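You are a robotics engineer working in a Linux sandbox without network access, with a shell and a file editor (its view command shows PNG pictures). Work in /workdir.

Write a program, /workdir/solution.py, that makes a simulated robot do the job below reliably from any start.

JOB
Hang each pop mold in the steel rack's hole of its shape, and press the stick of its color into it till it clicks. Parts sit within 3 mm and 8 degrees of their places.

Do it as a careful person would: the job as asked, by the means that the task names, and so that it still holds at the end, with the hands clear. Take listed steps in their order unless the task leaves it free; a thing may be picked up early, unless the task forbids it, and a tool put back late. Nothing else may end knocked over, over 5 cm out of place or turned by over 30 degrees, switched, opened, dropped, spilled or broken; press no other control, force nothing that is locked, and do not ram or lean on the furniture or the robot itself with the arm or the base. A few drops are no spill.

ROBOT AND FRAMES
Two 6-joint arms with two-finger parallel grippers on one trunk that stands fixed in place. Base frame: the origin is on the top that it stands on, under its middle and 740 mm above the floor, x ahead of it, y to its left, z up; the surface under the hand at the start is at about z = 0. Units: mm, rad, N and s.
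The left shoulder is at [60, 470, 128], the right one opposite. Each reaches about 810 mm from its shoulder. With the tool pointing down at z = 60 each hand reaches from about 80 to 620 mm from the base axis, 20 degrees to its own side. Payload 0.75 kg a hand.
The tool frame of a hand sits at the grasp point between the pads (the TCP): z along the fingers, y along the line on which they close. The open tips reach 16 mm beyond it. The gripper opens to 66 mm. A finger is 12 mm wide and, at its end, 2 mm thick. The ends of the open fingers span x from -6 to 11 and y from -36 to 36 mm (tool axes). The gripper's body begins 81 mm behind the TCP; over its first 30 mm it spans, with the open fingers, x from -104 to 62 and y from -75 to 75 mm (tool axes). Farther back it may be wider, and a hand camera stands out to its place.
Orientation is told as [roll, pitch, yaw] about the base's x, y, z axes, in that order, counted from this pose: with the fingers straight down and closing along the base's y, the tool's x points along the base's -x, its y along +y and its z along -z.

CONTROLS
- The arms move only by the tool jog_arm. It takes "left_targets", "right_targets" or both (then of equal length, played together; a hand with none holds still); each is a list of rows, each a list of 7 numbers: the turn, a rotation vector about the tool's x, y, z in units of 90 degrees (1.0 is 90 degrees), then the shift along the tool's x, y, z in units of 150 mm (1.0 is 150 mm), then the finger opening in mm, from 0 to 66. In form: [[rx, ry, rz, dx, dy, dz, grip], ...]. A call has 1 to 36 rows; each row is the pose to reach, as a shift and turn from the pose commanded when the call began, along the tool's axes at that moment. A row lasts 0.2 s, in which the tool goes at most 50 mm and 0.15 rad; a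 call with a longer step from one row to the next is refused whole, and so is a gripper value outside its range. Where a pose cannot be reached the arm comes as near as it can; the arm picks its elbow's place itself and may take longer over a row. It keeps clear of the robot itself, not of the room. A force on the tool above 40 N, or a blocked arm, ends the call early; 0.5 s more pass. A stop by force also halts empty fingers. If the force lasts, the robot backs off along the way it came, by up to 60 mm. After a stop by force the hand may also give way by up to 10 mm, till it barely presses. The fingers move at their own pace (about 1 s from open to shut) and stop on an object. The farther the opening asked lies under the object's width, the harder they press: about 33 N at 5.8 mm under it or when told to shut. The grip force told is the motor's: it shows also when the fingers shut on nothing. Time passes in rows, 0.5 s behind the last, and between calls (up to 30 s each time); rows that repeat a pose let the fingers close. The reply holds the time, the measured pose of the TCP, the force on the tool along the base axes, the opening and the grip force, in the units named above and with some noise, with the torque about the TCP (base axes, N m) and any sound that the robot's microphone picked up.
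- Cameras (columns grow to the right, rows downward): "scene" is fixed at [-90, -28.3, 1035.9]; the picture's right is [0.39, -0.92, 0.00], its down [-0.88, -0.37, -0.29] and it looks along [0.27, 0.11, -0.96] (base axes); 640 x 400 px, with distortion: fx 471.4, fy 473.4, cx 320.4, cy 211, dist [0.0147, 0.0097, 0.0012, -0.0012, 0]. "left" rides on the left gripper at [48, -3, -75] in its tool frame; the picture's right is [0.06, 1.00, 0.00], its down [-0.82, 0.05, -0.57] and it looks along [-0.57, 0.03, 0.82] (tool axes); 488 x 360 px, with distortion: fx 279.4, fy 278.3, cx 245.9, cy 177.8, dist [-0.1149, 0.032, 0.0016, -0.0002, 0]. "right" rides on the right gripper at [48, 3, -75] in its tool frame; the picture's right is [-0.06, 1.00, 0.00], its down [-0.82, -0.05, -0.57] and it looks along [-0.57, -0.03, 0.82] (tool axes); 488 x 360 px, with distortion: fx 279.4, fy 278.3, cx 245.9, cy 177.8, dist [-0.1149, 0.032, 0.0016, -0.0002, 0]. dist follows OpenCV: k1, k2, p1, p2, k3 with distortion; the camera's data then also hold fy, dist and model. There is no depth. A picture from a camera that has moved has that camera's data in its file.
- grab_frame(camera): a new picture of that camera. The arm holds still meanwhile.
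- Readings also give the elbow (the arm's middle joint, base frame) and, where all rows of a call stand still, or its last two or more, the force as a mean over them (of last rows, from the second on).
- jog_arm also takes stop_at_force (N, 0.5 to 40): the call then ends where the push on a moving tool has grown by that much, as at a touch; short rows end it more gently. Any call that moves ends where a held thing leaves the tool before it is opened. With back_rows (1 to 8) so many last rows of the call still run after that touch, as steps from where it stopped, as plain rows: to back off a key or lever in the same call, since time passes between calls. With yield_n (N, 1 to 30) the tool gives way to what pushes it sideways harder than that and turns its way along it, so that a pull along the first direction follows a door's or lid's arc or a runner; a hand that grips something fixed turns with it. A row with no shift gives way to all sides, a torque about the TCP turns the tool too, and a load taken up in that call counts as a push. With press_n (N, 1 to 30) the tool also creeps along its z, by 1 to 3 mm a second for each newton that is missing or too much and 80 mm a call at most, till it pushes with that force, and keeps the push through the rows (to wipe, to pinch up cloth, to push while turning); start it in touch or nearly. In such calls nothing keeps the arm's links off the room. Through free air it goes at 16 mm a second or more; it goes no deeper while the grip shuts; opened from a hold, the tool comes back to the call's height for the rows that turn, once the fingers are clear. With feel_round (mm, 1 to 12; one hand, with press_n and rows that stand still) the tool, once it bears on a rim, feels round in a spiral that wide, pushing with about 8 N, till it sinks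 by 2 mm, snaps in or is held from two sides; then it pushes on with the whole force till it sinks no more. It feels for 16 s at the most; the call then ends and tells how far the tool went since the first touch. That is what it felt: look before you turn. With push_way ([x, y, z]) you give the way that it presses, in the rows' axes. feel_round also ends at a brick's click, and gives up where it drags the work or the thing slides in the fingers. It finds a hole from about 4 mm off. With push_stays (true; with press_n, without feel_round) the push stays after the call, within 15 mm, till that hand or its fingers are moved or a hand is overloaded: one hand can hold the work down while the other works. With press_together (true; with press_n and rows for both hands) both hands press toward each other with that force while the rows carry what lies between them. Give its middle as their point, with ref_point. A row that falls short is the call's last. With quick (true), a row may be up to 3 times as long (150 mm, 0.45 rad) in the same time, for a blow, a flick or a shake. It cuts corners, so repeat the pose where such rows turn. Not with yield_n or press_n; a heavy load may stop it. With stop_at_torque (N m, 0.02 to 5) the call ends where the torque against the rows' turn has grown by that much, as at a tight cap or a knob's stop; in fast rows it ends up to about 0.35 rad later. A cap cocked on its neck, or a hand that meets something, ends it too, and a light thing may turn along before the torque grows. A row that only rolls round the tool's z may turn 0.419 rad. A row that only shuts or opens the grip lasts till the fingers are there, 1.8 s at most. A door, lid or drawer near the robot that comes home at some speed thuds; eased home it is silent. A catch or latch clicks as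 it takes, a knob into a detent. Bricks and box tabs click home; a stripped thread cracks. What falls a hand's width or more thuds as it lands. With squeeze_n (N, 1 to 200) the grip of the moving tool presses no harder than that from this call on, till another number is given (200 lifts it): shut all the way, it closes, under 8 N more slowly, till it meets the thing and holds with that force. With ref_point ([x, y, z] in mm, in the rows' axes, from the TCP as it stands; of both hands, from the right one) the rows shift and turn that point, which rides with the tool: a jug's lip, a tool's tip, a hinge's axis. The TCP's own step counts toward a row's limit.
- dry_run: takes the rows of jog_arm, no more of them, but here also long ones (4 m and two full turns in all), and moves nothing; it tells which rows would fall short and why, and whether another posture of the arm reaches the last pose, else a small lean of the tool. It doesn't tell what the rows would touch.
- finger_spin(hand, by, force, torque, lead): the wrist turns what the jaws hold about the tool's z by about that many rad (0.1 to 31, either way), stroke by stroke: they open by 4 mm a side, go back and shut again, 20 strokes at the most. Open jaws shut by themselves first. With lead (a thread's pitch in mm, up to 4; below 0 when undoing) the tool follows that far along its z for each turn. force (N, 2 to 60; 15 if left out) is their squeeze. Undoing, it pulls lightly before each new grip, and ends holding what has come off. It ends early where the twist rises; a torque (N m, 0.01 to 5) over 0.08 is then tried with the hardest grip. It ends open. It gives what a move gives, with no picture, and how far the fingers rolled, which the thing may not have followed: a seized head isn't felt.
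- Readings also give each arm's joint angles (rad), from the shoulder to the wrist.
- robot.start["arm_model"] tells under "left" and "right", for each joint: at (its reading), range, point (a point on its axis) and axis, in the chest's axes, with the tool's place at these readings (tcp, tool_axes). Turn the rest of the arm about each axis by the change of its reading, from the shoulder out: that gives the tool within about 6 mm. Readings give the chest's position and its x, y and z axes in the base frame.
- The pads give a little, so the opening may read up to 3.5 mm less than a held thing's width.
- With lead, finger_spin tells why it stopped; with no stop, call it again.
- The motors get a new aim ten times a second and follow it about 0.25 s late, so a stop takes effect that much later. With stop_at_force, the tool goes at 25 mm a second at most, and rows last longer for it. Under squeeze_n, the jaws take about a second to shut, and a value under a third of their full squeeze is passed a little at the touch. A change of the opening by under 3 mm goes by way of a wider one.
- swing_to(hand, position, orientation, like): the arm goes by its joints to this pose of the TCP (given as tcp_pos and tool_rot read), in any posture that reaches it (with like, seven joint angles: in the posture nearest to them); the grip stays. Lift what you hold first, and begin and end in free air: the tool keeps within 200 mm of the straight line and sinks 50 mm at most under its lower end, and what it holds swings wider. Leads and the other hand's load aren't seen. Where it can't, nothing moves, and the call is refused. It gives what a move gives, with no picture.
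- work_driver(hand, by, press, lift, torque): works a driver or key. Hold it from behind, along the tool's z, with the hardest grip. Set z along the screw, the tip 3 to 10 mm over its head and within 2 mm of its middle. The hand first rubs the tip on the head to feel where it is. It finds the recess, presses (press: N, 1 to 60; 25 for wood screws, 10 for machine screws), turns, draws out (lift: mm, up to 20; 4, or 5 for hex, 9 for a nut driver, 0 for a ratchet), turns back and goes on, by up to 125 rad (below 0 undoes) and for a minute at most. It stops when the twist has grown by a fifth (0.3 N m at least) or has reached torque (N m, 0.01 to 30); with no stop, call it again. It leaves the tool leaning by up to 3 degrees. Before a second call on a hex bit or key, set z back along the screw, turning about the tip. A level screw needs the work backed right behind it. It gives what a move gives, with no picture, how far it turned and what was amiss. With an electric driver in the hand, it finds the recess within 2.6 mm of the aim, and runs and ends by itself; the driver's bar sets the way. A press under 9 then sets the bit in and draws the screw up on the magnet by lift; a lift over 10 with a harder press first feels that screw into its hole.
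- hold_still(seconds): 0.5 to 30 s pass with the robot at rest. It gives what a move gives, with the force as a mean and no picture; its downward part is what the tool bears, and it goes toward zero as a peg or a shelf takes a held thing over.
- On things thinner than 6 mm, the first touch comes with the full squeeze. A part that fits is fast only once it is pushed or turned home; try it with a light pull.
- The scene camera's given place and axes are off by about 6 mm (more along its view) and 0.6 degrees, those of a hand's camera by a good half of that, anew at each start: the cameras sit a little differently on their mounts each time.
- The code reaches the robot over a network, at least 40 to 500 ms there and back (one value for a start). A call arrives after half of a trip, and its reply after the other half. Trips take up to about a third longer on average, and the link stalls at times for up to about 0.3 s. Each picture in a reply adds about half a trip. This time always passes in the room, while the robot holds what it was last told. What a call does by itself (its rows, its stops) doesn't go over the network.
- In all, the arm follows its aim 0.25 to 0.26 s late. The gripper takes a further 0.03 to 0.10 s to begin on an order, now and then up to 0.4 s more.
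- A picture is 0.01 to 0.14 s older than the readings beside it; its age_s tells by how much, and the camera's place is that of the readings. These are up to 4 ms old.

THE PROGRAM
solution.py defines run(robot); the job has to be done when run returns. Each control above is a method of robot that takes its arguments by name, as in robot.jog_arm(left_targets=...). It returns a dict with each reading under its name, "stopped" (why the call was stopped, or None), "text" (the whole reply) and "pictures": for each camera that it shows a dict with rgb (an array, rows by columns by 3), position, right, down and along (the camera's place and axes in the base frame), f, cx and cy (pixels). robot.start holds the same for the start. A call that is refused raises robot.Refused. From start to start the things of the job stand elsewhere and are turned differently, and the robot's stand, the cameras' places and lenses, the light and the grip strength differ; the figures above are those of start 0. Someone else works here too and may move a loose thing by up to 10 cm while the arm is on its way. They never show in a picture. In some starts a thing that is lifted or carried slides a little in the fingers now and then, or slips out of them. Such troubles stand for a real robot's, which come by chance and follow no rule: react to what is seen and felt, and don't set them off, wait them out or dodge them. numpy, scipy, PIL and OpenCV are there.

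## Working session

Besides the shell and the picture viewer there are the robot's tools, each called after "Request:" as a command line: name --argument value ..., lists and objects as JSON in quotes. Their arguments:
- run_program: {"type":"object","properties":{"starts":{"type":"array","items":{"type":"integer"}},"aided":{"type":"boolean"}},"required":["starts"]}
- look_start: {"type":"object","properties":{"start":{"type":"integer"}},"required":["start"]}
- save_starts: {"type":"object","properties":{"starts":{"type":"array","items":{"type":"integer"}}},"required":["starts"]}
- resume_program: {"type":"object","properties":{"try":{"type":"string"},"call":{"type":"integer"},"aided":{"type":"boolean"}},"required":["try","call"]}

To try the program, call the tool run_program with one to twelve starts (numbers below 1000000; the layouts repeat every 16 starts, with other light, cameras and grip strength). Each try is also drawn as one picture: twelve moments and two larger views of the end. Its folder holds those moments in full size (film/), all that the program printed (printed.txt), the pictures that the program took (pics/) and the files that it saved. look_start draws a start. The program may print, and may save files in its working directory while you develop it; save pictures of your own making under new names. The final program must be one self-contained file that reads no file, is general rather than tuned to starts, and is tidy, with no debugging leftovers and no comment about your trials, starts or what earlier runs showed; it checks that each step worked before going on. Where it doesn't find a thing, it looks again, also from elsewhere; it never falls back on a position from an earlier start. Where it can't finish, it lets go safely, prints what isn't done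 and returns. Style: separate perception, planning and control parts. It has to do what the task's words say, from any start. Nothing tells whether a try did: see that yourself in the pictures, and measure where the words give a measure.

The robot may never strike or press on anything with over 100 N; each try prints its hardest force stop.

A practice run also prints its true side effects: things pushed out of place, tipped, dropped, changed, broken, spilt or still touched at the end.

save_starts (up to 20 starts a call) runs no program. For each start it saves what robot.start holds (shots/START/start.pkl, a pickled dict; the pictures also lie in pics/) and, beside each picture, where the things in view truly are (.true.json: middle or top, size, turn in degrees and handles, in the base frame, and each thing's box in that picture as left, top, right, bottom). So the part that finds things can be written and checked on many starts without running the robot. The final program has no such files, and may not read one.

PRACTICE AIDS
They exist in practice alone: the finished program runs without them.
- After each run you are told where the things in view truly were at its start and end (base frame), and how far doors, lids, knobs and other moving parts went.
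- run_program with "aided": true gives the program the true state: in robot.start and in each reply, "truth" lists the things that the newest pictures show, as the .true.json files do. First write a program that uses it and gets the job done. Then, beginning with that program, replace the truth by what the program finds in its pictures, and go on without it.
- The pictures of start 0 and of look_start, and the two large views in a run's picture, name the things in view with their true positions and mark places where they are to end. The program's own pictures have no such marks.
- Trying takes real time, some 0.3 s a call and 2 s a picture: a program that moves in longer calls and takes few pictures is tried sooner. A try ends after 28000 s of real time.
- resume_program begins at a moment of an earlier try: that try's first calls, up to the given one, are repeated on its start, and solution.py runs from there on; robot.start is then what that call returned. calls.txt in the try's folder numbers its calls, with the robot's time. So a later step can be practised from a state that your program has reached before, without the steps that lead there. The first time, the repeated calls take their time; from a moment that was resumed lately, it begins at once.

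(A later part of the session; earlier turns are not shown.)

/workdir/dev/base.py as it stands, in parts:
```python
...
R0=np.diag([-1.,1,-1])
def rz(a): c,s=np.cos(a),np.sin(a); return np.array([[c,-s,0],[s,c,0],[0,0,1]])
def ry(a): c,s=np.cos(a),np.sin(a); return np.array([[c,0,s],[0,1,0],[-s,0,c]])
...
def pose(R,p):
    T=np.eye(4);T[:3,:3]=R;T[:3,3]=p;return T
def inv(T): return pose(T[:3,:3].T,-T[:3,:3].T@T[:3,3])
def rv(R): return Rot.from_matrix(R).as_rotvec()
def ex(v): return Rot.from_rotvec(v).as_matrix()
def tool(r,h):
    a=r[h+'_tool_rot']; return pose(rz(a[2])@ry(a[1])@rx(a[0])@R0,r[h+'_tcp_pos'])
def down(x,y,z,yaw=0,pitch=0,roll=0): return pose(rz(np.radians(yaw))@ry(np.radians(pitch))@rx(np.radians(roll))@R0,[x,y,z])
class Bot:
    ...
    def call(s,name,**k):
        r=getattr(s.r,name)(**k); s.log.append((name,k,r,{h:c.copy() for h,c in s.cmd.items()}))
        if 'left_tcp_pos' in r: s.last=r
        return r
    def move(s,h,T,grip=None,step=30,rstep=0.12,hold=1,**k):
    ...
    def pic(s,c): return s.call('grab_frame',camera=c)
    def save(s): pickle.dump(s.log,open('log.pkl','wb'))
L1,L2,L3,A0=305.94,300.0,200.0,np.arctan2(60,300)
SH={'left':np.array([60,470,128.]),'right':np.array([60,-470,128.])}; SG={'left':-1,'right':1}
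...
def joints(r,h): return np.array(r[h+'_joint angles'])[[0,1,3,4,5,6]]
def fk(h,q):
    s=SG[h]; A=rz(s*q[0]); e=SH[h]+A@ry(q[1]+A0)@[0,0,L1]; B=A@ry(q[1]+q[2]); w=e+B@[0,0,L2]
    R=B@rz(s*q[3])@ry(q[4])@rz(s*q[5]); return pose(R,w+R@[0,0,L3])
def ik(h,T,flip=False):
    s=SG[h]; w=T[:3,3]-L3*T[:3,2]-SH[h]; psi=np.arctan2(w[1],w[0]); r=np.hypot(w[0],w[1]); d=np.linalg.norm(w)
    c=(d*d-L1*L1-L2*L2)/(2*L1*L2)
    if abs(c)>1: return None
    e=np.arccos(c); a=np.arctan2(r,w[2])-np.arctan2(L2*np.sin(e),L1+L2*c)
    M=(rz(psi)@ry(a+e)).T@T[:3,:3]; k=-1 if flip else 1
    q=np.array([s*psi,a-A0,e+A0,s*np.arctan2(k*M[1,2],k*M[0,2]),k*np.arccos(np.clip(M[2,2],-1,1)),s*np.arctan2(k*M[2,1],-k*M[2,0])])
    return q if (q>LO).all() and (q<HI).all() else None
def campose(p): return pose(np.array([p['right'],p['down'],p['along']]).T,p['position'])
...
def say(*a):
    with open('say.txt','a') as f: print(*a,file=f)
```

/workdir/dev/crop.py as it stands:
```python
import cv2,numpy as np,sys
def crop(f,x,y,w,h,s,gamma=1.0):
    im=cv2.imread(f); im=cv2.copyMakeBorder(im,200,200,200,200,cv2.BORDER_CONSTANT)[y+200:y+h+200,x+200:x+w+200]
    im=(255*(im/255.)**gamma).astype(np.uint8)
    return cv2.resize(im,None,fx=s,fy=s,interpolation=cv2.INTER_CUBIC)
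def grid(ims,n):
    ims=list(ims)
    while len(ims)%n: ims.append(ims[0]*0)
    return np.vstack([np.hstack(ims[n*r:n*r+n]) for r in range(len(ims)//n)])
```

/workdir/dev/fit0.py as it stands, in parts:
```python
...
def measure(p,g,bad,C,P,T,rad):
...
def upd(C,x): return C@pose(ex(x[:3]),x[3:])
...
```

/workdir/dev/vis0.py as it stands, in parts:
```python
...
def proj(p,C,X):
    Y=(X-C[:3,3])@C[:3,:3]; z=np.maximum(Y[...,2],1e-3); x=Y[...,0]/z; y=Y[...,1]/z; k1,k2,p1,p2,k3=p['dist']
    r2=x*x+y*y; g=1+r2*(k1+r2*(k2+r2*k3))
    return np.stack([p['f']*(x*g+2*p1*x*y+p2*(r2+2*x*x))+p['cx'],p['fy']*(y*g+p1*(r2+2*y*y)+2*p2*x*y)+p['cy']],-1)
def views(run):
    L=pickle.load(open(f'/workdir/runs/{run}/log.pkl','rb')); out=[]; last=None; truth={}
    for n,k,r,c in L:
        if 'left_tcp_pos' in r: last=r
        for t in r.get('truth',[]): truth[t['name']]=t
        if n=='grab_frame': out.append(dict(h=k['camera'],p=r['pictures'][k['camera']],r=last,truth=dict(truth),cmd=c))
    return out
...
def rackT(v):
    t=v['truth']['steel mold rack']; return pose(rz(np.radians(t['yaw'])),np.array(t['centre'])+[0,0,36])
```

```bash
cd /workdir/dev; cat > kin1.py <<'E'
from fit0 import *
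V=pickle.load(open('rackfits2.pkl','rb'))
def frames(h,q):
    s=SG[h]; A=rz(s*q[0]); e=SH[h]+A@ry(q[1]+A0)@[0,0,L1]; B=A@ry(q[1]+q[2]); w=e+B@[0,0,L2]
    Cc=B@rz(s*q[3]); R=Cc@ry(q[4])@rz(s*q[5])
    ax=np.array([[0,0,s],A[:,1],A[:,1],s*B[:,2],Cc[:,1],s*R[:,2]]); pt=np.array([SH[h],SH[h],e,w,w,w])
    return ax,pt,R,e,w
def grav(h,q):
    ax,pt,R,e,w=frames(h,q); g=np.array([0,0,-9.81e-3])
    ms=[(0.8,SH[h]+(e-SH[h])*0.65,2),(0.75,e+(w-e)*0.55,3),(0.9,w+R@[-8,0,85],6)]
    return np.array([sum(m*np.cross(c-pt[j],g)@ax[j] for m,c,k in ms if j<k) for j in range(6)])
def jac(h,q,x):
    ax,pt,R,e,w=frames(h,q); return np.vstack([ax.T,np.cross(ax,x-pt).T])
if __name__=='__main__':
  for run in['004_start1','004_start2','004_start11']:
   for h in SH:
    vs=[v for v in V if v['run']==run and v['h']==h]
    if not vs: continue
    Y=[];F={k:[] for k in['off','cam','rack','grav','sg','fr']}; Gs=[]
    for v in vs:
        Ct=rackT(v)@v['C']; Cr=campose(v['p']); q=joints(v['r'],h); x=rackT(v)[:3,3]
        D=Ct@inv(Cr); Y.append(np.r_[rv(D[:3,:3]),D[:3,:3]@x+D[:3,3]-x]); J=jac(h,q,x); G=grav(h,q); Gs.append(G)
        qc=ik(h,v['cmd'][h]); 
        F['off'].append(J); F['grav'].append(J*G); F['sg'].append(J*np.tanh(G/0.02)); F['fr'].append(J*np.sign(qc-q))
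        R=Cr[:3,:3]; F['cam'].append(np.block([[R,0*R],[np.cross(R.T,x-Cr[:3,3]).T,R]])); F['rack'].append(np.eye(6)[:,2:5]); v['J']=J
    Y=np.array(Y); W=np.r_[[1/0.002]*3,[1/0.3]*3]
    pri=dict(off=[.03]*6,cam=[.006]*3+[3]*3,rack=[.006,.3,.3],grav=[.05]*6,sg=[.03]*6,fr=[.01]*6)
    print('=====',run,h)
    for use in(['off','cam','rack'],['off','cam','rack','grav'],['off','cam','rack','grav','sg'],['off','cam','rack','grav','fr'],['off','cam','rack','grav','sg','fr']):
        A=np.concatenate([np.array(F[k]) for k in use],2); P=np.concatenate([pri[k] for k in use])
        Aw=(A*W[:,None]).reshape(-1,A.shape[2]); x=np.linalg.lstsq(np.vstack([Aw,np.diag(1/P)]),np.r_[(Y*W).ravel(),0*P],rcond=None)[0]
        E=Y-A@x; print(use[3:],'res deg',np.degrees(E[:,:3].std(0)),'mm',E[:,3:].std(0))
        if len(use)==6:
            i=0
            for k in use:
                n=len(pri[k]); print('    ',k,np.degrees(x[i:i+n]) if k not in('cam','rack') else np.where(np.array(pri[k])<.1,np.degrees(x[i:i+n]),x[i:i+n])); i+=n
E
python3 kin1.py
```

```text
===== 004_start1 left
[] res deg [0.14 0.4  0.08] mm [0.29 0.22 0.59]
['grav'] res deg [0.14 0.4  0.08] mm [0.31 0.22 0.58]
['grav', 'sg'] res deg [0.14 0.4  0.08] mm [0.33 0.23 0.57]
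['grav', 'fr'] res deg [0.13 0.4  0.08] mm [0.28 0.24 0.56]
['grav', 'sg', 'fr'] res deg [0.13 0.4  0.08] mm [0.3  0.25 0.55]
     off [ 0.77  0.03  0.52 -0.89 -1.71 -0.36]
     cam [-0.66 -0.16 -0.09  2.19 -3.24  0.18]
     rack [ 0.74 -0.34  0.68]
     grav [ 0.    0.01 -0.13 -0.25  0.14 -0.14]
     sg [-0.    0.03  0.52  0.07 -0.01  0.03]
     fr [ 0.01  0.01 -0.02 -0.1  -0.01  0.02]
===== 004_start1 right
[] res deg [0.18 0.76 0.09] mm [0.36 0.24 0.42]
['grav'] res deg [0.17 0.72 0.09] mm [0.32 0.18 0.5 ]
['grav', 'sg'] res deg [0.17 0.72 0.08] mm [0.34 0.21 0.49]
['grav', 'fr'] res deg [0.16 0.72 0.09] mm [0.32 0.19 0.47]
['grav', 'sg', 'fr'] res deg [0.16 0.71 0.09] mm [0.33 0.22 0.46]
     off [-0.52  0.49 -0.62  0.38  0.8  -0.24]
     cam [-0.09  0.25  0.16  0.47  1.26  4.88]
     rack [ 0.87  0.08 -0.01]
     grav [-0.   -0.04  0.23 -0.68 -0.14 -2.66]
     sg [-0.    0.49 -0.62 -0.08  0.01  0.1 ]
     fr [-0.01  0.09 -0.    0.04  0.    0.  ]
===== 004_start2 left
[] res deg [0.17 0.44 0.1 ] mm [0.14 0.2  0.27]
['grav'] res deg [0.17 0.44 0.11] mm [0.17 0.17 0.25]
['grav', 'sg'] res deg [0.17 0.44 0.11] mm [0.17 0.17 0.25]
['grav', 'fr'] res deg [0.17 0.44 0.11] mm [0.18 0.18 0.23]
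['grav', 'sg', 'fr'] res deg [0.17 0.43 0.11] mm [0.18 0.17 0.23]
     off [ 0.1  -0.05 -0.24  0.15 -0.2   0.74]
     cam [-0.17  0.2   0.09  0.16  1.28  4.2 ]
     rack [-0.28  0.1  -0.17]
     grav [-0.    0.01  0.13  0.21 -0.29  0.28]
     sg [-0.   -0.05 -0.24  0.    0.03 -0.02]
     fr [ 0.    0.01  0.02 -0.02  0.   -0.02]
===== 004_start2 right
[] res deg [0.27 0.51 0.11] mm [0.42 0.2  0.47]
['grav'] res deg [0.26 0.52 0.07] mm [0.36 0.23 0.38]
['grav', 'sg'] res deg [0.26 0.52 0.07] mm [0.35 0.23 0.39]
['grav', 'fr'] res deg [0.26 0.51 0.08] mm [0.34 0.24 0.39]
['grav', 'sg', 'fr'] res deg [0.27 0.51 0.08] mm [0.33 0.23 0.39]
     off [ 0.98  0.32  0.4  -2.8  -0.44  1.73]
     cam [-0.11  0.04  0.2  -2.14 -1.93  0.26]
     rack [0.12 0.27 0.73]
     grav [-0.   -0.05 -0.25 -0.44  0.37 -0.46]
     sg [-0.    0.32  0.4  -0.01 -0.02 -0.11]
     fr [ 0.01  0.    0.   -0.31  0.01 -0.05]
===== 004_start11 right
[] res deg [0.17 0.43 0.1 ] mm [0.13 0.24 0.55]
['grav'] res deg [0.18 0.42 0.09] mm [0.15 0.26 0.48]
['grav', 'sg'] res deg [0.18 0.42 0.09] mm [0.18 0.25 0.48]
['grav', 'fr'] res deg [0.17 0.41 0.08] mm [0.15 0.28 0.48]
['grav', 'sg', 'fr'] res deg [0.17 0.41 0.08] mm [0.18 0.27 0.48]
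     off [ 2.25  0.66 -0.44 -4.85  0.11  1.21]
     cam [ 0.21 -0.   -0.    1.77 -0.71 -7.92]
     rack [-0.1   0.26  0.59]
     grav [-0.   -0.06 -0.04 -0.08 -0.43 -0.82]
     sg [ 0.    0.66 -0.44 -0.03  0.02 -0.05]
     fr [-0.01  0.03 -0.01 -0.54  0.04  0.01]
```

```bash
cd /workdir/dev; cat > fr1.py <<'E'
from kin1 import *
for run in['004_start1','004_start2','004_start11']:
  L=pickle.load(open(f'/workdir/runs/{run}/log.pkl','rb'))
  for h in SH:
    D=[];prev=tool(L[0][2],h)
    for n,k,r,c in L[1:]:
        if n=='jog_arm' and h+'_targets' in k:
            T=c[h]; X=inv(T)@prev; qc=ik(h,T); w=rv(X[:3,:3]); f=min(1,max(.05/np.linalg.norm(w),15/np.linalg.norm(X[:3,3])) if np.linalg.norm(w)>0 else 1)
            qb=ik(h,T@pose(ex(w*f),X[:3,3]*f)); prev=T
            qm=ik(h,tool(r,h))
            if qc is None or qb is None or qm is None: continue
            D.append((qc-qm,qc-qb,grav(h,qm),qm))
    if len(D)<10: continue
    e,d,G,q=map(np.array,zip(*D)); print(run,h)
    for j in range(6):
        k=abs(d[:,j])>0.006; s=np.sign(d[k,j]); 
        A=np.c_[s,np.ones(k.sum()),G[k,j]*(j>0)]; x=np.linalg.lstsq(A,e[k,j],rcond=None)[0]
        print('  j',j,'n',k.sum(),'fric,bias,grav mrad',x*1000,'res',round(1000*(e[k,j]-A@x).std(),1),'meanG',round(G[:,j].mean(),2),'mean+/-',round(1000*e[k,j][s>0].mean(),1),round(1000*e[k,j][s<0].mean(),1))
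E
python3 fr1.py
```

```text
004_start1 left
  j 0 n 26 fric,bias,grav mrad [ 1.59 -1.29  0.  ] res 3.6 meanG 0.0 mean+/- 0.3 -2.9
  j 1 n 25 fric,bias,grav mrad [ 7.99  2.31 -0.8 ] res 4.6 meanG 6.9 mean+/- 4.1 -10.2
  j 2 n 25 fric,bias,grav mrad [  4.79 -50.63  12.46] res 4.7 meanG 3.88 mean+/- 3.5 -7.8
  j 3 n 23 fric,bias,grav mrad [ 2.67  7.77 11.05] res 2.9 meanG -0.07 mean+/- 8.4 5.4
  j 4 n 24 fric,bias,grav mrad [  0.2    1.97 -15.61] res 3.7 meanG 0.07 mean+/- 1.6 -0.4
  j 5 n 25 fric,bias,grav mrad [ 2.93 -2.55 25.36] res 4.2 meanG 0.01 mean+/- 0.6 -5.3
004_start1 right
  j 0 n 25 fric,bias,grav mrad [ 4.39 -5.04  0.  ] res 2.9 meanG 0.0 mean+/- -0.6 -9.4
  j 1 n 26 fric,bias,grav mrad [11.89 20.43 -4.54] res 3.2 meanG 6.9 mean+/- -3.0 -18.1
  j 2 n 25 fric,bias,grav mrad [  6.61  40.83 -12.13] res 5.8 meanG 3.91 mean+/- -0.8 -12.5
  j 3 n 23 fric,bias,grav mrad [ 2.31 19.11 -1.37] res 3.1 meanG -0.07 mean+/- 21.6 16.8
  j 4 n 23 fric,bias,grav mrad [-0.04  1.21 -0.52] res 3.6 meanG 0.08 mean+/- 1.1 1.2
  j 5 n 25 fric,bias,grav mrad [  8.04  -4.36 -43.04] res 2.7 meanG 0.0 mean+/- 3.7 -12.6
004_start2 left
  j 0 n 23 fric,bias,grav mrad [ 1.92 -0.04  0.  ] res 4.0 meanG 0.0 mean+/- 1.9 -2.0
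  j 1 n 25 fric,bias,grav mrad [10.29 21.05 -3.62] res 3.0 meanG 6.18 mean+/- 6.2 -9.0
  j 2 n 26 fric,bias,grav mrad [  7.89  99.56 -26.18] res 5.0 meanG 3.86 mean+/- 4.6 -6.7
  j 3 n 24 fric,bias,grav mrad [2.23 5.53 9.73] res 3.2 meanG -0.1 mean+/- 5.3 3.0
  j 4 n 25 fric,bias,grav mrad [ 1.46 -0.75 13.12] res 3.8 meanG 0.06 mean+/- 0.4 -0.3
  j 5 n 25 fric,bias,grav mrad [ 4.5  -0.25 11.14] res 4.1 meanG 0.01 mean+/- 4.3 -4.7
004_start2 right
  j 0 n 26 fric,bias,grav mrad [ 2.24 -0.69  0.  ] res 3.2 meanG 0.0 mean+/- 1.5 -2.9
  j 1 n 23 fric,bias,grav mrad [11.37 18.81 -3.5 ] res 2.8 meanG 7.21 mean+/- 2.5 -14.5
  j 2 n 26 fric,bias,grav mrad [  6.73  99.5  -24.84] res 5.6 meanG 3.94 mean+/- 7.9 -4.6
  j 3 n 22 fric,bias,grav mrad [0.03 5.81 0.27] res 3.0 meanG -0.05 mean+/- 5.8 5.8
  j 4 n 25 fric,bias,grav mrad [-0.02 -3.91  9.34] res 4.4 meanG 0.14 mean+/- -3.0 -2.1
  j 5 n 26 fric,bias,grav mrad [ 5.12 -1.72  4.81] res 4.3 meanG -0.0 mean+/- 3.4 -6.9
004_start11 right
  j 0 n 23 fric,bias,grav mrad [ 2.28 -2.18  0.  ] res 2.5 meanG 0.0 mean+/- 0.1 -4.5
  j 1 n 24 fric,bias,grav mrad [10.35  9.73 -3.28] res 3.9 meanG 6.56 mean+/- -4.9 -18.3
  j 2 n 23 fric,bias,grav mrad [  5.55  57.   -14.71] res 4.4 meanG 3.78 mean+/- 5.9 -2.8
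  j 3 n 24 fric,bias,grav mrad [ 1.91 11.53 -1.97] res 2.3 meanG -0.09 mean+/- 13.8 9.6
  j 4 n 22 fric,bias,grav mrad [ 0.36 -3.18  9.86] res 4.3 meanG -0.04 mean+/- -3.8 -3.0
  j 5 n 25 fric,bias,grav mrad [  4.82  -3.28 -29.82] res 3.0 meanG 0.0 mean+/- 1.5 -8.2
```

```bash
cd /workdir; cat > dev/e3.py <<'E'
def frame(z,xhint,p):
    z=np.array(z,float); z/=np.linalg.norm(z); x=np.array(xhint,float); x-=z*(x@z); x/=np.linalg.norm(x)
    return pose(np.c_[x,np.cross(z,x),z],p)
def run(robot):
    b=Bot(robot)
    for h in SH: b.cmd[h][:3,:3]=R0
    def dry(h,Ts):
        rows=[]
        for T in Ts:
            D=inv(b.cmd[h])@T; rows.append([float(x) for x in [*(rv(D[:3,:3])/(np.pi/2)),*(D[:3,3]/150),b.grip[h]]])
        try: r=robot.dry_run(**{h+'_targets':rows}); say('DRY',r['text'])
        except robot.Refused as e: say('REF',e)
    try:
        b.move('right',down(280,-330,260))
        say('STEPS')
        P=np.array([250,60,170.]); b.move('left',down(*P))
        for ax in range(3):
            for d in [1]*7+[-1]*9:
                P[ax]+=d; b.move('left',down(*P),hold=0)
        say('WAIT'); r=b.call('hold_still',seconds=10); say(r['left_tcp_pos'])
        say('FINGERS')
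        for h in SH:
            b.move(h,down(280,-200*SG[h],300))
            for g in(66,50,26,12,0):
                b.move(h,b.cmd[h],grip=g,hold=5); b.pic(h)
            b.move(h,b.cmd[h],grip=30,hold=5)
        say('HANDOVER')
        d=np.radians
        for al,be,xr,xl in[(32,32,(0,0,-1),(0,0,-1)),(32,32,(-1,0,0),(0,0,-1)),(45,45,(0,0,-1),(0,0,-1)),(45,45,(0,0,-1),(-1,0,0)),(58,58,(0,0,-1),(0,0,-1))]:
            zl=np.array([0,-np.cos(d(be)),-np.sin(d(be))]); zr=np.array([0,np.cos(d(al)),-np.sin(d(al))]); c=np.array([290,0,270.])
            b.move('left',frame(zl,xl,c-zl*200))
            b.move('right',frame(zr,xr,c))
            say('CASE',al,be,xr,xl)
            dry('left',[frame(zl,xl,c-zl*k) for k in(150,120,100,80,70,60,50,40,30)])
            b.move('left',frame(zl,xl,c-zl*120),hold=2); b.pic('left')
            b.move('left',frame(zl,xl,c-zl*54),hold=2,step=10); b.pic('left'); b.pic('scene')
            b.move('left',frame(zl,xl,c-zl*200))
    finally:
        b.save()
E
cat dev/base.py dev/e3.py > solution.py
```

```text
(no output)
```

Request:
run_program --starts '[1]' --aided true

```text
start 1: the program ran to its end; ended at 164 s after 120 calls; force stops 0; side effects: none; picture: runs/005_start1/film.png
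truly, at the start (base frame, mm): steel mold rack middle [236.0, 15.0, 36.0], turned 85.0 degrees; red pop mold middle [242.0, 256.0, 41.0], turned 69.0 degrees; yellow pop mold middle [261.0, 345.0, 41.0], turned 15.0 degrees; green pop mold middle [379.0, 66.0, 41.0], turned 56.0 degrees; purple pop mold middle [36.0, 290.0, 41.0], turned 43.0 degrees; orange pop mold middle [382.0, 281.0, 41.0], turned 109.0 degrees; red pop stick middle [150.0, -159.0, 27.0], turned 44.0 degrees; yellow pop stick middle [425.0, 2.0, 27.0], turned 169.0 degrees; green pop stick middle [515.0, -302.0, 27.0], turned 9.0 degrees; purple pop stick middle [414.0, -248.0, 27.0], turned 18.0 degrees; orange pop stick middle [137.0, -258.0, 57.0], turned 62.0 degrees; ice pop leaflet middle [606.0, 131.0, 133.0], turned -82.0 degrees; drying block middle [201.0, -298.0, 26.0], turned -90.0 degrees
truly, at the end (base frame, mm): steel mold rack middle [236.0, 15.0, 36.0], turned 85.0 degrees; red pop mold middle [242.0, 256.0, 41.0], turned 69.0 degrees; yellow pop mold middle [261.0, 345.0, 41.0], turned 15.0 degrees; green pop mold middle [379.0, 66.0, 41.0], turned 56.0 degrees; purple pop mold middle [36.0, 290.0, 41.0], turned 43.0 degrees; orange pop mold middle [382.0, 281.0, 41.0], turned 109.0 degrees; red pop stick middle [150.0, -159.0, 27.0], turned 44.0 degrees; yellow pop stick middle [425.0, 2.0, 27.0], turned 169.0 degrees; green pop stick middle [515.0, -302.0, 27.0], turned 9.0 degrees; purple pop stick middle [414.0, -248.0, 27.0], turned 18.0 degrees; orange pop stick middle [137.0, -258.0, 57.0], turned 62.0 degrees; ice pop leaflet middle [606.0, 131.0, 133.0], turned -82.0 degrees; drying block middle [201.0, -298.0, 26.0], turned -90.0 degrees
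```

```bash
cd /workdir; d=$(ls -d runs/* | tail -1); echo $d; sed -n '/STEPS/,/FINGERS/p' $d/say.txt | sed 's/left t//; s/gap.*//' | cut -c1-100; sed -n '/HANDOVER/,$p' $d/say.txt | cut -c1-330 | sed 's/ gap.*None ..//'
```

```text
runs/005_start1
STEPS
 4.2 cmd [250.  60. 170.] err [-0.7  0.7  4.2] [ 0.5  0.2 -0.4] F [0.8, -0.8, 2.8] 
 5.2 cmd [251.  60. 170.] err [-1.5  0.7  3.6] [ 0.6  0.3 -0.4] F [-1.1, 1.8, 1.4] 
 6.2 cmd [252.  60. 170.] err [-2.6  0.8  2.9] [ 0.7  0.3 -0.4] F [-2.7, 3.0, -0.3] 
 7.1 cmd [253.  60. 170.] err [-3.6  0.8  2.8] [ 0.7  0.3 -0.4] F [-1.1, 2.8, 0.7] 
 8.1 cmd [254.  60. 170.] err [-4.5  0.9  2.6] [ 0.7  0.3 -0.3] F [-0.2, 1.0, 1.4] 
 9.1 cmd [255.  60. 170.] err [-4.3  1.5  2.6] [ 0.7  0.3 -0.2] F [-1.8, 2.3, 0.3] 
 10.1 cmd [256.  60. 170.] err [-4.   2.   0.6] [ 1.   0.4 -0.2] F [-4.0, 6.9, -2.2] 
 11.1 cmd [257.  60. 170.] err [-4.5  2.3  0.6] [ 1.   0.5 -0.2] F [-3.6, 6.1, -1.9] 
 12.1 cmd [256.  60. 170.] err [-3.5  2.3  0.2] [ 1.1  0.5 -0.2] F [-2.2, 4.3, -1.3] 
 13.2 cmd [255.  60. 170.] err [-2.4  2.3  0.2] [ 1.1  0.5 -0.2] F [0.1, 2.6, -0.2] 
 14.2 cmd [254.  60. 170.] err [-1.4  2.3  0.2] [ 1.1  0.5 -0.2] F [-0.4, 2.9, -0.7] 
 15.2 cmd [253.  60. 170.] err [-0.4  2.2  0.2] [ 1.1  0.5 -0.2] F [-0.3, 0.6, -0.3] 
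 16.1 cmd [252.  60. 170.] err [0.6 2.2 0.2] [ 1.1  0.5 -0.2] F [0.9, -1.2, 1.4] 
 17.1 cmd [251.  60. 170.] err [1.  1.8 0.2] [ 1.1  0.5 -0.2] F [2.9, -2.4, 1.3] 
 18.1 cmd [250.  60. 170.] err [1.3 1.2 0.1] [ 1.   0.4 -0.2] F [3.0, -5.3, 2.9] 
 19.0 cmd [249.  60. 170.] err [ 1.8  1.3 -0.3] [ 1.1  0.5 -0.2] F [3.4, -5.8, 2.0] 
 20.0 cmd [248.  60. 170.] err [ 0.5  1.5 -2.1] [ 1.3  0.5 -0.3] F [4.4, -7.5, 2.9] 
 21.0 cmd [248.  61. 170.] err [ 0.3  0.8 -3. ] [ 1.4  0.6 -0.3] F [4.0, -7.4, 2.7] 
 21.9 cmd [248.  62. 170.] err [ 0.   0.3 -3.5] [ 1.5  0.6 -0.3] F [4.3, -7.2, 1.6] 
 22.9 cmd [248.  63. 170.] err [-0.1 -0.4 -4.5] [ 1.5  0.7 -0.3] F [3.3, -8.7, 1.7] 
 23.9 cmd [248.  64. 170.] err [-0.9  0.  -5.3] [ 1.6  0.7 -0.3] F [4.3, -9.9, 2.1] 
 24.9 cmd [248.  65. 170.] err [-1.  -0.2 -5.1] [ 1.6  0.7 -0.3] F [4.0, -10.1, 1.4] 
 25.8 cmd [248.  66. 170.] err [-1.4 -0.7 -5.3] [ 1.6  0.7 -0.3] F [4.0, -10.6, 1.3] 
 26.8 cmd [248.  67. 170.] err [-1.7 -0.6 -5.2] [ 1.6  0.7 -0.3] F [4.0, -9.6, 2.4] 
 27.8 cmd [248.  66. 170.] err [-1.7  0.5 -5.2] [ 1.6  0.7 -0.3] F [2.8, -6.2, 0.5] 
 28.7 cmd [248.  65. 170.] err [-1.7  1.6 -5.1] [ 1.6  0.7 -0.3] F [0.2, -0.4, -2.3] 
 29.7 cmd [248.  64. 170.] err [-1.8  2.8 -4.9] [ 1.7  0.7 -0.2] F [-0.7, 1.9, -2.9] 
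 30.6 cmd [248.  63. 170.] err [-1.5  3.1 -3.3] [ 1.4  0.6 -0.3] F [-2.0, 6.3, -3.8] 
 31.6 cmd [248.  62. 170.] err [-1.2  3.6 -1.5] [ 1.3  0.6 -0.3] F [-2.9, 6.5, -3.0] 
 32.6 cmd [248.  61. 170.] err [-1.1  4.4 -1.3] [ 1.3  0.5 -0.3] F [-3.3, 7.5, -2.7] 
 33.6 cmd [248.  60. 170.] err [-1.   4.8 -0.3] [ 1.2  0.5 -0.3] F [-2.9, 8.6, -2.2] 
 34.5 cmd [248.  59. 170.] err [-0.5  4.2  0. ] [ 1.1  0.5 -0.2] F [-2.7, 8.3, -3.6] 
 35.5 cmd [248.  58. 170.] err [-0.3  4.5  0.3] [ 1.1  0.4 -0.2] F [-3.5, 8.1, -2.7] 
 36.5 cmd [248.  58. 171.] err [-0.3  4.5 -0.2] [ 1.1  0.4 -0.2] F [-3.0, 8.9, -3.4] 
 37.5 cmd [248.  58. 172.] err [0.1 3.6 0.9] [ 1.1  0.4 -0.2] F [-2.6, 8.8, -3.2] 
 38.4 cmd [248.  58. 173.] err [-0.4  3.4  0. ] [ 1.1  0.4 -0.3] F [-3.1, 7.8, -2.1] 
 39.4 cmd [248.  58. 174.] err [-0.5  3.4 -0.2] [ 1.2  0.5 -0.3] F [-3.6, 8.3, -3.1] 
 40.4 cmd [248.  58. 175.] err [-0.5  3.3 -1.1] [ 1.1  0.4 -0.3] F [-2.4, 7.7, -3.1] 
 41.4 cmd [248.  58. 176.] err [-0.6  3.5 -2. ] [ 1.2  0.5 -0.3] F [-3.4, 6.0, -2.2] 
 42.3 cmd [248.  58. 177.] err [-0.6  3.5 -2.1] [ 1.3  0.5 -0.3] F [-3.4, 7.2, -3.9] 
 43.3 cmd [248.  58. 176.] err [-0.5  3.4 -0.9] [ 1.3  0.5 -0.3] F [-2.7, 7.1, -3.5] 
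 44.2 cmd [248.  58. 175.] err [-0.5  3.3  0.2] [ 1.2  0.5 -0.3] F [-1.8, 4.7, -0.7] 
 45.2 cmd [248.  58. 174.] err [-0.3  2.8  1.2] [ 1.1  0.4 -0.3] F [-1.4, 2.4, -0.5] 
 46.2 cmd [248.  58. 173.] err [0.1 1.5 2.2] [ 0.8  0.3 -0.3] F [1.2, -1.6, 2.5] 
 47.2 cmd [248.  58. 172.] err [0.1 1.5 3. ] [ 0.8  0.3 -0.3] F [0.8, -2.2, 2.4] 
 48.1 cmd [248.  58. 171.] err [0.2 1.3 3.2] [ 0.7  0.2 -0.3] F [0.2, -2.1, 2.7] 
 49.1 cmd [248.  58. 170.] err [0.4 1.  3.3] [ 0.6  0.2 -0.3] F [0.9, -1.8, 2.2] 
 50.1 cmd [248.  58. 169.] err [0.  2.  2.2] [ 0.8  0.3 -0.3] F [2.3, -3.7, 2.7] 
 51.1 cmd [248.  58. 168.] err [0.1 1.7 2.9] [ 0.8  0.3 -0.3] F [1.8, -2.5, 2.3] 
WAIT
[247.8, 60.1, 169.4]
FINGERS
HANDOVER
left t 101.0 cmd [290.  169.6 376. ] err [-0.1  0.8  5.5] [ 0.5  0.2 -0.2] F [-0.8, -1.2, 3.1]
right t 105.2 cmd [290.   0. 270.] err [-6.7 -1.9 -7.4] [-1.6  0.9  0.5] F [-4.4, -7.0, -1.2]
CASE 32 32 (0, 0, -1) (0, 0, -1)
DRY every row is in reach
left t 107.2 cmd [290.  101.8 333.6] err [0.1 3.3 5.7] [ 0.4  0.1 -0.3] F [0.2, 0.8, 2.3]
left t 110.2 cmd [290.   45.8 298.6] err [-0.8  4.2 -2.6] [ 1.2  0.7 -0.1] F [-3.9, 5.7, -2.7]
left t 112.9 cmd [290.  169.6 376. ] err [ 1.9  0.2 -5.7] [ 1.2  1.6 -0.1] F [-0.1, -1.8, -3.4]
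left t 114.1 cmd [290.  169.6 376. ] err [ 1.9  0.2 -5.3] [ 1.1  1.5 -0.1] F [-0.1, -2.2, -2.0]
right t 117.9 cmd [290.   0. 270.] err [-4.8 -0.8 -5. ] [-1.1  0.3  0.9] F [-0.5, -1.4, 0.8]
CASE 32 32 (-1, 0, 0) (0, 0, -1)
DRY every row is in reach
left t 119.9 cmd [290.  101.8 333.6] err [0.  2.  4.8] [ 0.3 -0.  -0.3] F [0.6, -0.3, 2.5]
left t 122.9 cmd [290.   45.8 298.6] err [ 0.5  2.1 -1.8] [ 1.   0.6 -0.2] F [-3.9, 4.2, -3.3]
left t 125.6 cmd [290.  169.6 376. ] err [ 2.2 -1.1 -4.9] [ 1.3  1.6 -0.1] F [0.0, -0.7, -4.1]
left t 127.0 cmd [290.  141.4 411.4] err [2.7 2.6 1.1] [ 0.9  0.7 -0.4] F [-4.6, 4.1, -5.9]
right t 130.8 cmd [290.   0. 270.] err [-0.4 -2.7 -7.6] [-1.4  1.2 -0.1] F [-2.9, -5.0, -1.8]
CASE 45 45 (0, 0, -1) (0, 0, -1)
DRY every row is in reach
left t 132.8 cmd [290.   84.9 354.9] err [1.3 2.2 3.8] [ 0.6  0.1 -0.5] F [1.7, -0.1, 3.8]
left t 135.8 cmd [290.   38.2 308.2] err [-0.1  2.   4.4] [ 0.7  0.2 -0.5] F [1.4, 0.4, 3.0]
left t 138.5 cmd [290.  141.4 411.4] err [ 3.7 -1.3 -5.4] [ 1.7  1.6 -0.2] F [-0.2, -0.3, -4.1]
left t 142.4 cmd [290.  141.4 411.4] err [ 4.1 -0.8 -3.4] [ 1.4  1.  -0.3] F [0.4, 0.5, -2.0]
right t 143.6 cmd [290.   0. 270.] err [-0.7 -1.7 -6.5] [-1.3  1.   0. ] F [-1.4, -2.5, -1.1]
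CASE 45 45 (0, 0, -1) (-1, 0, 0)
DRY every row is in reach
left t 145.6 cmd [290.   84.9 354.9] err [0.4 1.5 2.8] [ 0.5  0.5 -0.3] F [1.1, -0.8, 3.0]
left t 148.6 cmd [290.   38.2 308.2] err [0.9 2.  4.5] [ 0.5  0.3 -0.3] F [2.2, 0.1, 3.5]
left t 151.4 cmd [290.  141.4 411.4] err [ 2.2 -1.  -5.8] [ 1.5  1.7 -0.3] F [-1.2, -1.0, -4.6]
left t 155.2 cmd [290.  106.  439.6] err [2.5 0.2 1.6] [1.  1.1 0.4] F [-5.1, 7.3, -9.9]
right t 156.5 cmd [290.   0. 270.] err [ 0.8 -3.7 -5.9] [-1.3  0.7  0.3] F [-4.2, -9.4, -5.7]
CASE 58 58 (0, 0, -1) (0, 0, -1)
DRY every row is in reach
left t 158.6 cmd [290.   63.6 371.8] err [ 5.1 -1.1 -4.2] [1.5 1.3 0.4] F [6.6, -8.8, 7.6]
left t 161.5 cmd [290.   28.6 315.8] err [1.4 1.4 3.7] [0.6 0.5 0.2] F [0.9, 0.0, 3.5]
left t 164.3 cmd [290.  106.  439.6] err [-0.9 -1.   2.1] [ 1.   0.5 -0.4] F [-6.7, 6.9, -10.1]
```

```bash
cd /workdir; python3 -c "
import cv2, numpy as np, glob,sys
sys.path.insert(0,'dev')
from crop import *
fs=[f for f in sorted(glob.glob('runs/005_start1/pics/*.png')) if '000_' not in f]
print([f[21:] for f in fs])
a=[crop(f,0,0,488,360,1) for f in [fs[0],fs[2],fs[3],fs[4],fs[11],fs[17]]]+[crop(f,180,20,244,180,2,0.6) for f in [fs[12],fs[24]]]
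cv2.imwrite('view/a.png',grid(a,4))
"
```

```text
['063_left.png', '066_left.png', '068_left.png', '071_left.png', '073_left.png', '078_right.png', '081_right.png', '083_right.png', '086_right.png', '088_right.png', '096_left.png', '098_left.png', '099_scene.png', '106_left.png', '108_left.png', '109_scene.png', '116_left.png', '118_left.png', '119_scene.png', '126_left.png', '128_left.png', '129_scene.png', '136_left.png', '138_left.png', '139_scene.png']
```

View /workdir/view/a.png

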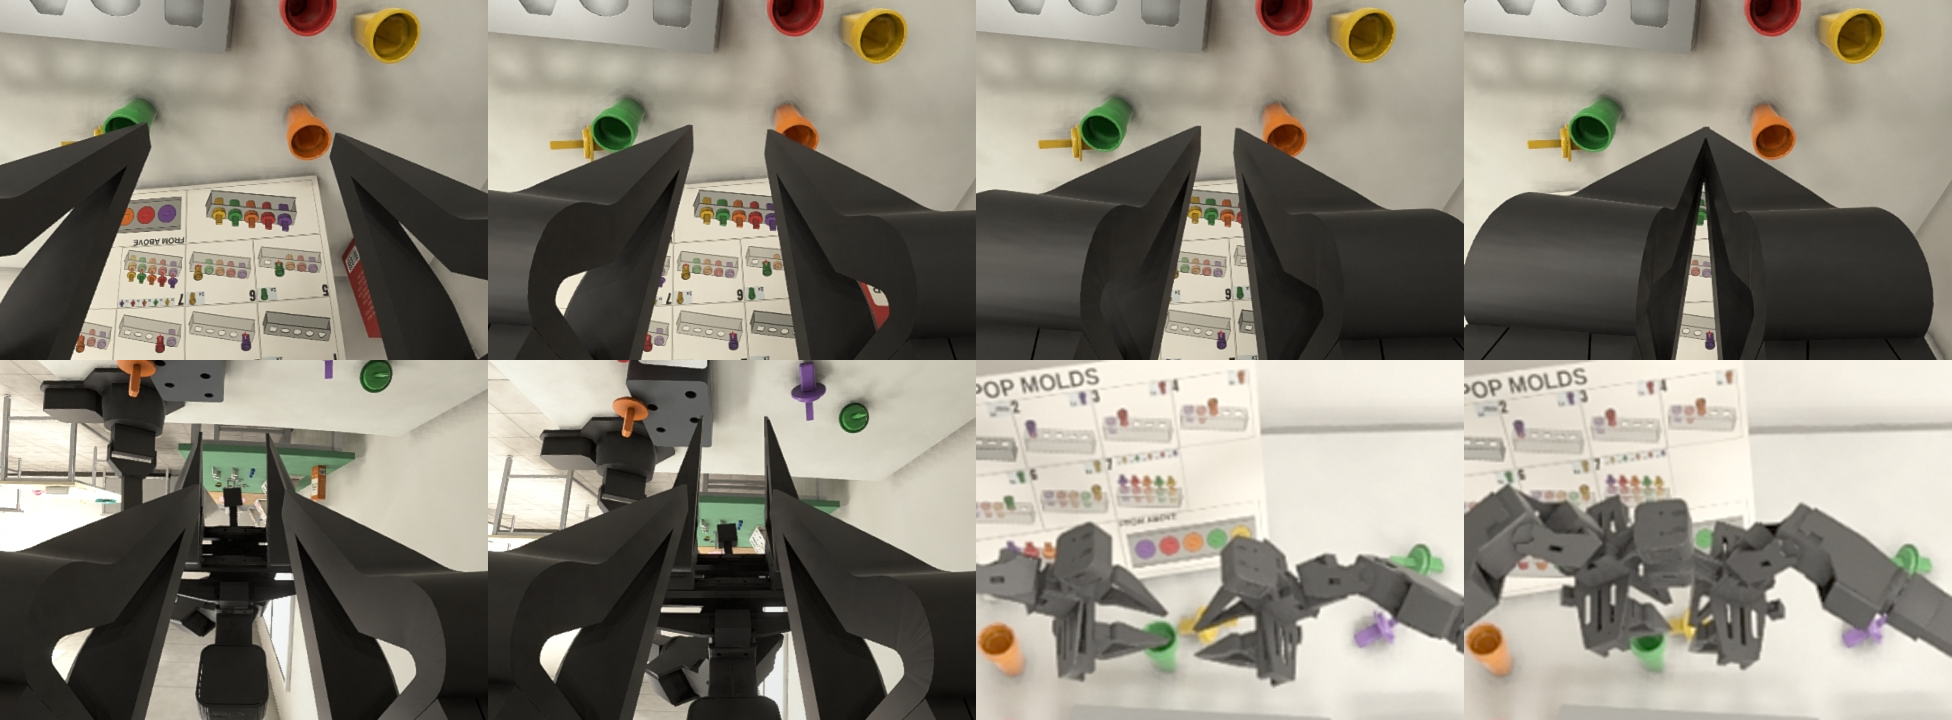

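```bash
cd /workdir; python3 - <<'E'
import sys; sys.path.insert(0,'dev')
from vis0 import *
vs=views('005_start1'); ims=[]
for i,(x0,y0) in [(0,(60,100)),(0,(300,100)),(2,(170,100))]:
    v=vs[i]; p=v['p']; C=inv(tool(v['r'],v['h']))@campose(p); C=upd=C@pose(ex(np.radians([-0.66,-0.16,-0.09])),[2.19,-3.24,0.18])
    im=(255*(p['rgb'][y0:y0+130,x0:x0+130,::-1]/255.)**0.5).astype(np.uint8); im=cv2.resize(im,None,fx=5,fy=5,interpolation=cv2.INTER_CUBIC)
    g=v['r'][v['h']+'_finger_gap']/2
    for s in(-1,1):
        for x in(-10,-5,0,5,10):
            for z in(16,8,0,-8,-16):
                u=(proj(p,C,np.array([x,s*g,z]))-[x0,y0]+.5)*5; cv2.circle(im,tuple(np.round(u).astype(int)),2,(0,0,255) if z==16 else (0,255,0) if x==0 else (255,128,0),-1)
    ims.append(im)
cv2.imwrite('view/a.png',np.hstack(ims))
E
```

```text
(no output)
```

View /workdir/view/a.png

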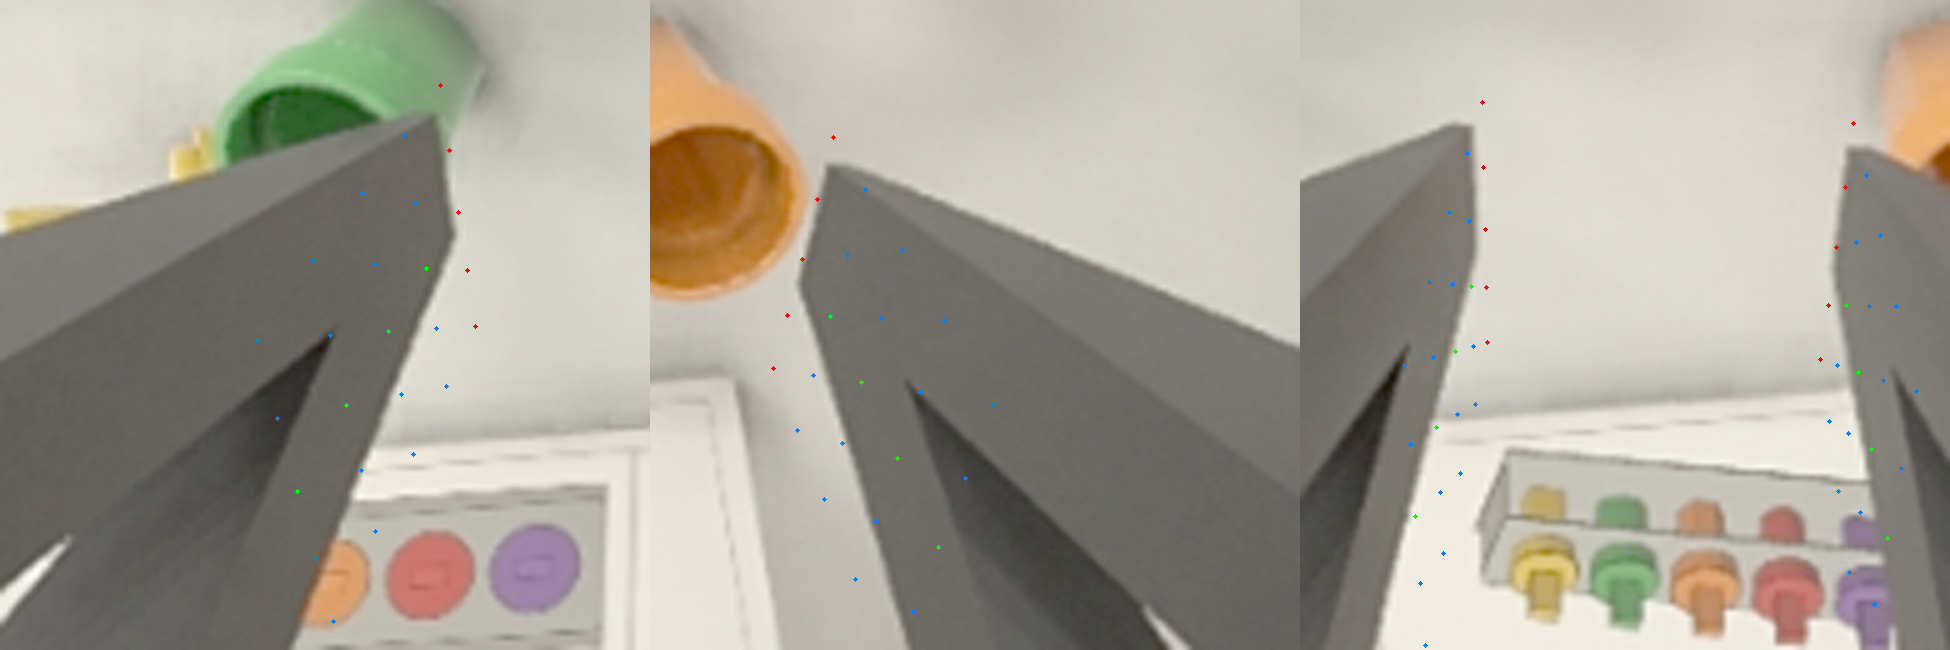

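```bash
cd /workdir/dev; cat > fing.py <<'E'
from fit0 import *
items=[]
for s in range(16):
    d=pickle.load(open(f'../shots/{s}/start.pkl','rb'))
    for h in SH: items.append(dict(key=(s,h),p=d['pictures'][h],gap=d[h+'_finger_gap']))
for v in views('005_start1')[:10]:
    if v['r'][v['h']+'_finger_gap']>5: items.append(dict(key=(1,v['h']),p=v['p'],gap=v['r'][v['h']+'_finger_gap']))
X={}
for h in SH:
    Ts=[inv(tool(v['r'],h))@campose(v['p']) for run in['004_start1','004_start2'] for v in views(run) if v['h']==h]
    X[h]=pose(Rot.from_matrix([T[:3,:3] for T in Ts]).mean().as_matrix(),np.mean([T[:3,3] for T in Ts],0)); print(h,X[h].round(4).tolist(),np.std([T[:3,3] for T in Ts],0))
g=dict(xa=13.,ya=17.,x1=7.5,y1=1.2,x2=-2.,zt=15.5,x3=-8.,y3=0.,yp=0.)
def model(g,gap):
    P=[];T=[]
    for s in(-1,1):
        V=np.array([[g['xa'],g['ya'],-10],[g['x1'],g['y1'],g['zt']],[g['x1'],g['yp'],g['zt']],[g['x2'],g['yp'],g['zt']],[g['x3'],g['y3'],-30]])
        V[:,1]=s*(V[:,1]+gap/2)
        for i,n in[(0,14),(2,5),(3,20)]:
            for t in (np.arange(n)+1)/(n+1): P.append(V[i]+t*(V[i+1]-V[i])); T.append((V[i+1]-V[i])/np.linalg.norm(V[i+1]-V[i]))
    return np.array(P),np.array(T)
keys=sorted({it['key'] for it in items}); M={k:np.zeros(6) for k in keys}; gk=list(g); g0=dict(g)
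for it in items: it['g']=cv2.GaussianBlur(np.minimum(it['p']['rgb'].max(2),110).astype(np.float32),(0,0),0.7)/1500
bad=np.zeros((360,488),bool)
for rad in(22,14,8,5,3,2,2):
    for it in items:
        P,T=model(g,it['gap']); it['m']=measure(it['p'],it['g'],bad,upd(X[it['key'][1]],M[it['key']]),P,T,rad)
    def f(x):
        gg=dict(zip(gk,x)); MM=x[len(gk):].reshape(-1,6); o=[(MM/([.006]*3+[2.5]*3)).ravel()*0.5,[(gg[k]-g0[k])/5 for k in gk]]; mods={}
        for it in items:
            if it['gap'] not in mods: mods[it['gap']]=model(gg,it['gap'])[0]
            m,n,w,ok=it['m']; o.append(((proj(it['p'],upd(X[it['key'][1]],MM[keys.index(it['key'])]),mods[it['gap']])-m)*n).sum(1)*w)
        return np.concatenate(o)
    r=least_squares(f,np.r_[[g[k] for k in gk],np.concatenate([M[k] for k in keys])],loss='soft_l1',f_scale=rad/3,x_scale='jac',max_nfev=6)
    g=dict(zip(gk,r.x)); M=dict(zip(keys,r.x[len(gk):].reshape(-1,6))); print(rad,{k:round(float(v),2) for k,v in g.items()},np.sqrt(np.mean(r.fun**2)).round(2))
A=np.array(list(M.values())); print(np.degrees(A[:,:3]).mean(0),np.degrees(A[:,:3]).std(0),A[:,3:].mean(0),A[:,3:].std(0))
for k in[(1,'left'),(1,'right'),(2,'left'),(2,'right'),(11,'right')]: print(k,np.degrees(M[k][:3]),M[k][3:])
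E
time python3 fing.py
```

```text
left [[0.0601, -0.8168, -0.5737, 47.7173], [0.9982, 0.0493, 0.0344, -2.9361], [0.0001, -0.5747, 0.8183, -75.104], [0.0, 0.0, 0.0, 1.0]] [0.35 0.47 0.19]
right [[-0.06, -0.8168, -0.5739, 48.0775], [0.9982, -0.0491, -0.0344, 2.6637], [-0.0001, -0.5749, 0.8182, -74.8744], [0.0, 0.0, 0.0, 1.0]] [0.5  0.54 0.25]
22 {'xa': 12.36, 'ya': 12.61, 'x1': 8.37, 'y1': -3.47, 'x2': -2.38, 'zt': 16.25, 'x3': -19.47, 'y3': 4.78, 'yp': -0.13} 1.0
14 {'xa': 12.88, 'ya': 13.83, 'x1': 7.76, 'y1': 1.21, 'x2': -2.09, 'zt': 16.71, 'x3': -18.88, 'y3': 4.73, 'yp': 0.16} 0.44
8 {'xa': 12.99, 'ya': 12.95, 'x1': 7.62, 'y1': 1.69, 'x2': -2.13, 'zt': 16.32, 'x3': -18.81, 'y3': 4.7, 'yp': 0.15} 0.19
5 {'xa': 12.9, 'ya': 13.17, 'x1': 7.58, 'y1': 1.66, 'x2': -2.18, 'zt': 16.41, 'x3': -18.94, 'y3': 4.73, 'yp': 0.15} 0.17
3 {'xa': 12.83, 'ya': 13.28, 'x1': 7.55, 'y1': 1.57, 'x2': -2.24, 'zt': 16.46, 'x3': -19.02, 'y3': 4.74, 'yp': 0.15} 0.16
2 {'xa': 12.79, 'ya': 13.34, 'x1': 7.51, 'y1': 1.58, 'x2': -2.27, 'zt': 16.51, 'x3': -19.07, 'y3': 4.74, 'yp': 0.16} 0.16
2 {'xa': 12.79, 'ya': 13.34, 'x1': 7.51, 'y1': 1.59, 'x2': -2.27, 'zt': 16.51, 'x3': -19.07, 'y3': 4.74, 'yp': 0.16} 0.16
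[-0.    0.    0.07] [0.19 0.23 0.17] [ 0.5  -0.14 -0.04] [1.74 1.92 4.08]
(1, 'left') [-0.33 -0.09  0.06] [ 2.04 -2.49  1.53]
(1, 'right') [0.09 0.16 0.26] [0.66 0.58 7.97]
(2, 'left') [-0.08  0.03  0.44] [0.51 1.69 4.82]
(2, 'right') [ 0.13 -0.15 -0.08] [-1.25 -0.55  1.97]
(11, 'right') [ 0.23 -0.25  0.25] [ 2.25 -0.51 -6.39]
real	0m52.262s
user	0m57.829s
sys	0m0.358s
```

```bash
cd /workdir; cat > dev/e4.py <<'E'
def run(robot):
    b=Bot(robot); out=[]
    for h in SH: b.cmd[h][:3,:3]=R0
    try:
        for h in SH:
          for P,pitch in(([260,-130*SG[h],200],0),([300,-330*SG[h],220],25)):
            b.move(h,down(*P,pitch=pitch)); q0=ik(h,b.cmd[h])
            seq=[4]*8+[-4]*16+[4]*12
            for d in seq:
                q0=q0+d*1e-3; r=b.move(h,fk(h,q0),hold=0); out.append((h,q0.copy(),ik(h,tool(r,h)),joints(r,h)))
          b.move(h,down(280,-350*SG[h],260))
          for i in range(3):
            r=b.call('hold_still',seconds=0.5); p=b.pic(h)['pictures'][h]; say('X',h,(inv(tool(r,h))@campose(p))[:3,3],r[h+'_tcp_pos'],p['position'])
    finally:
        pickle.dump(out,open('out.pkl','wb'))
E
cat dev/base.py dev/e4.py > solution.py
```

```text
(no output)
```

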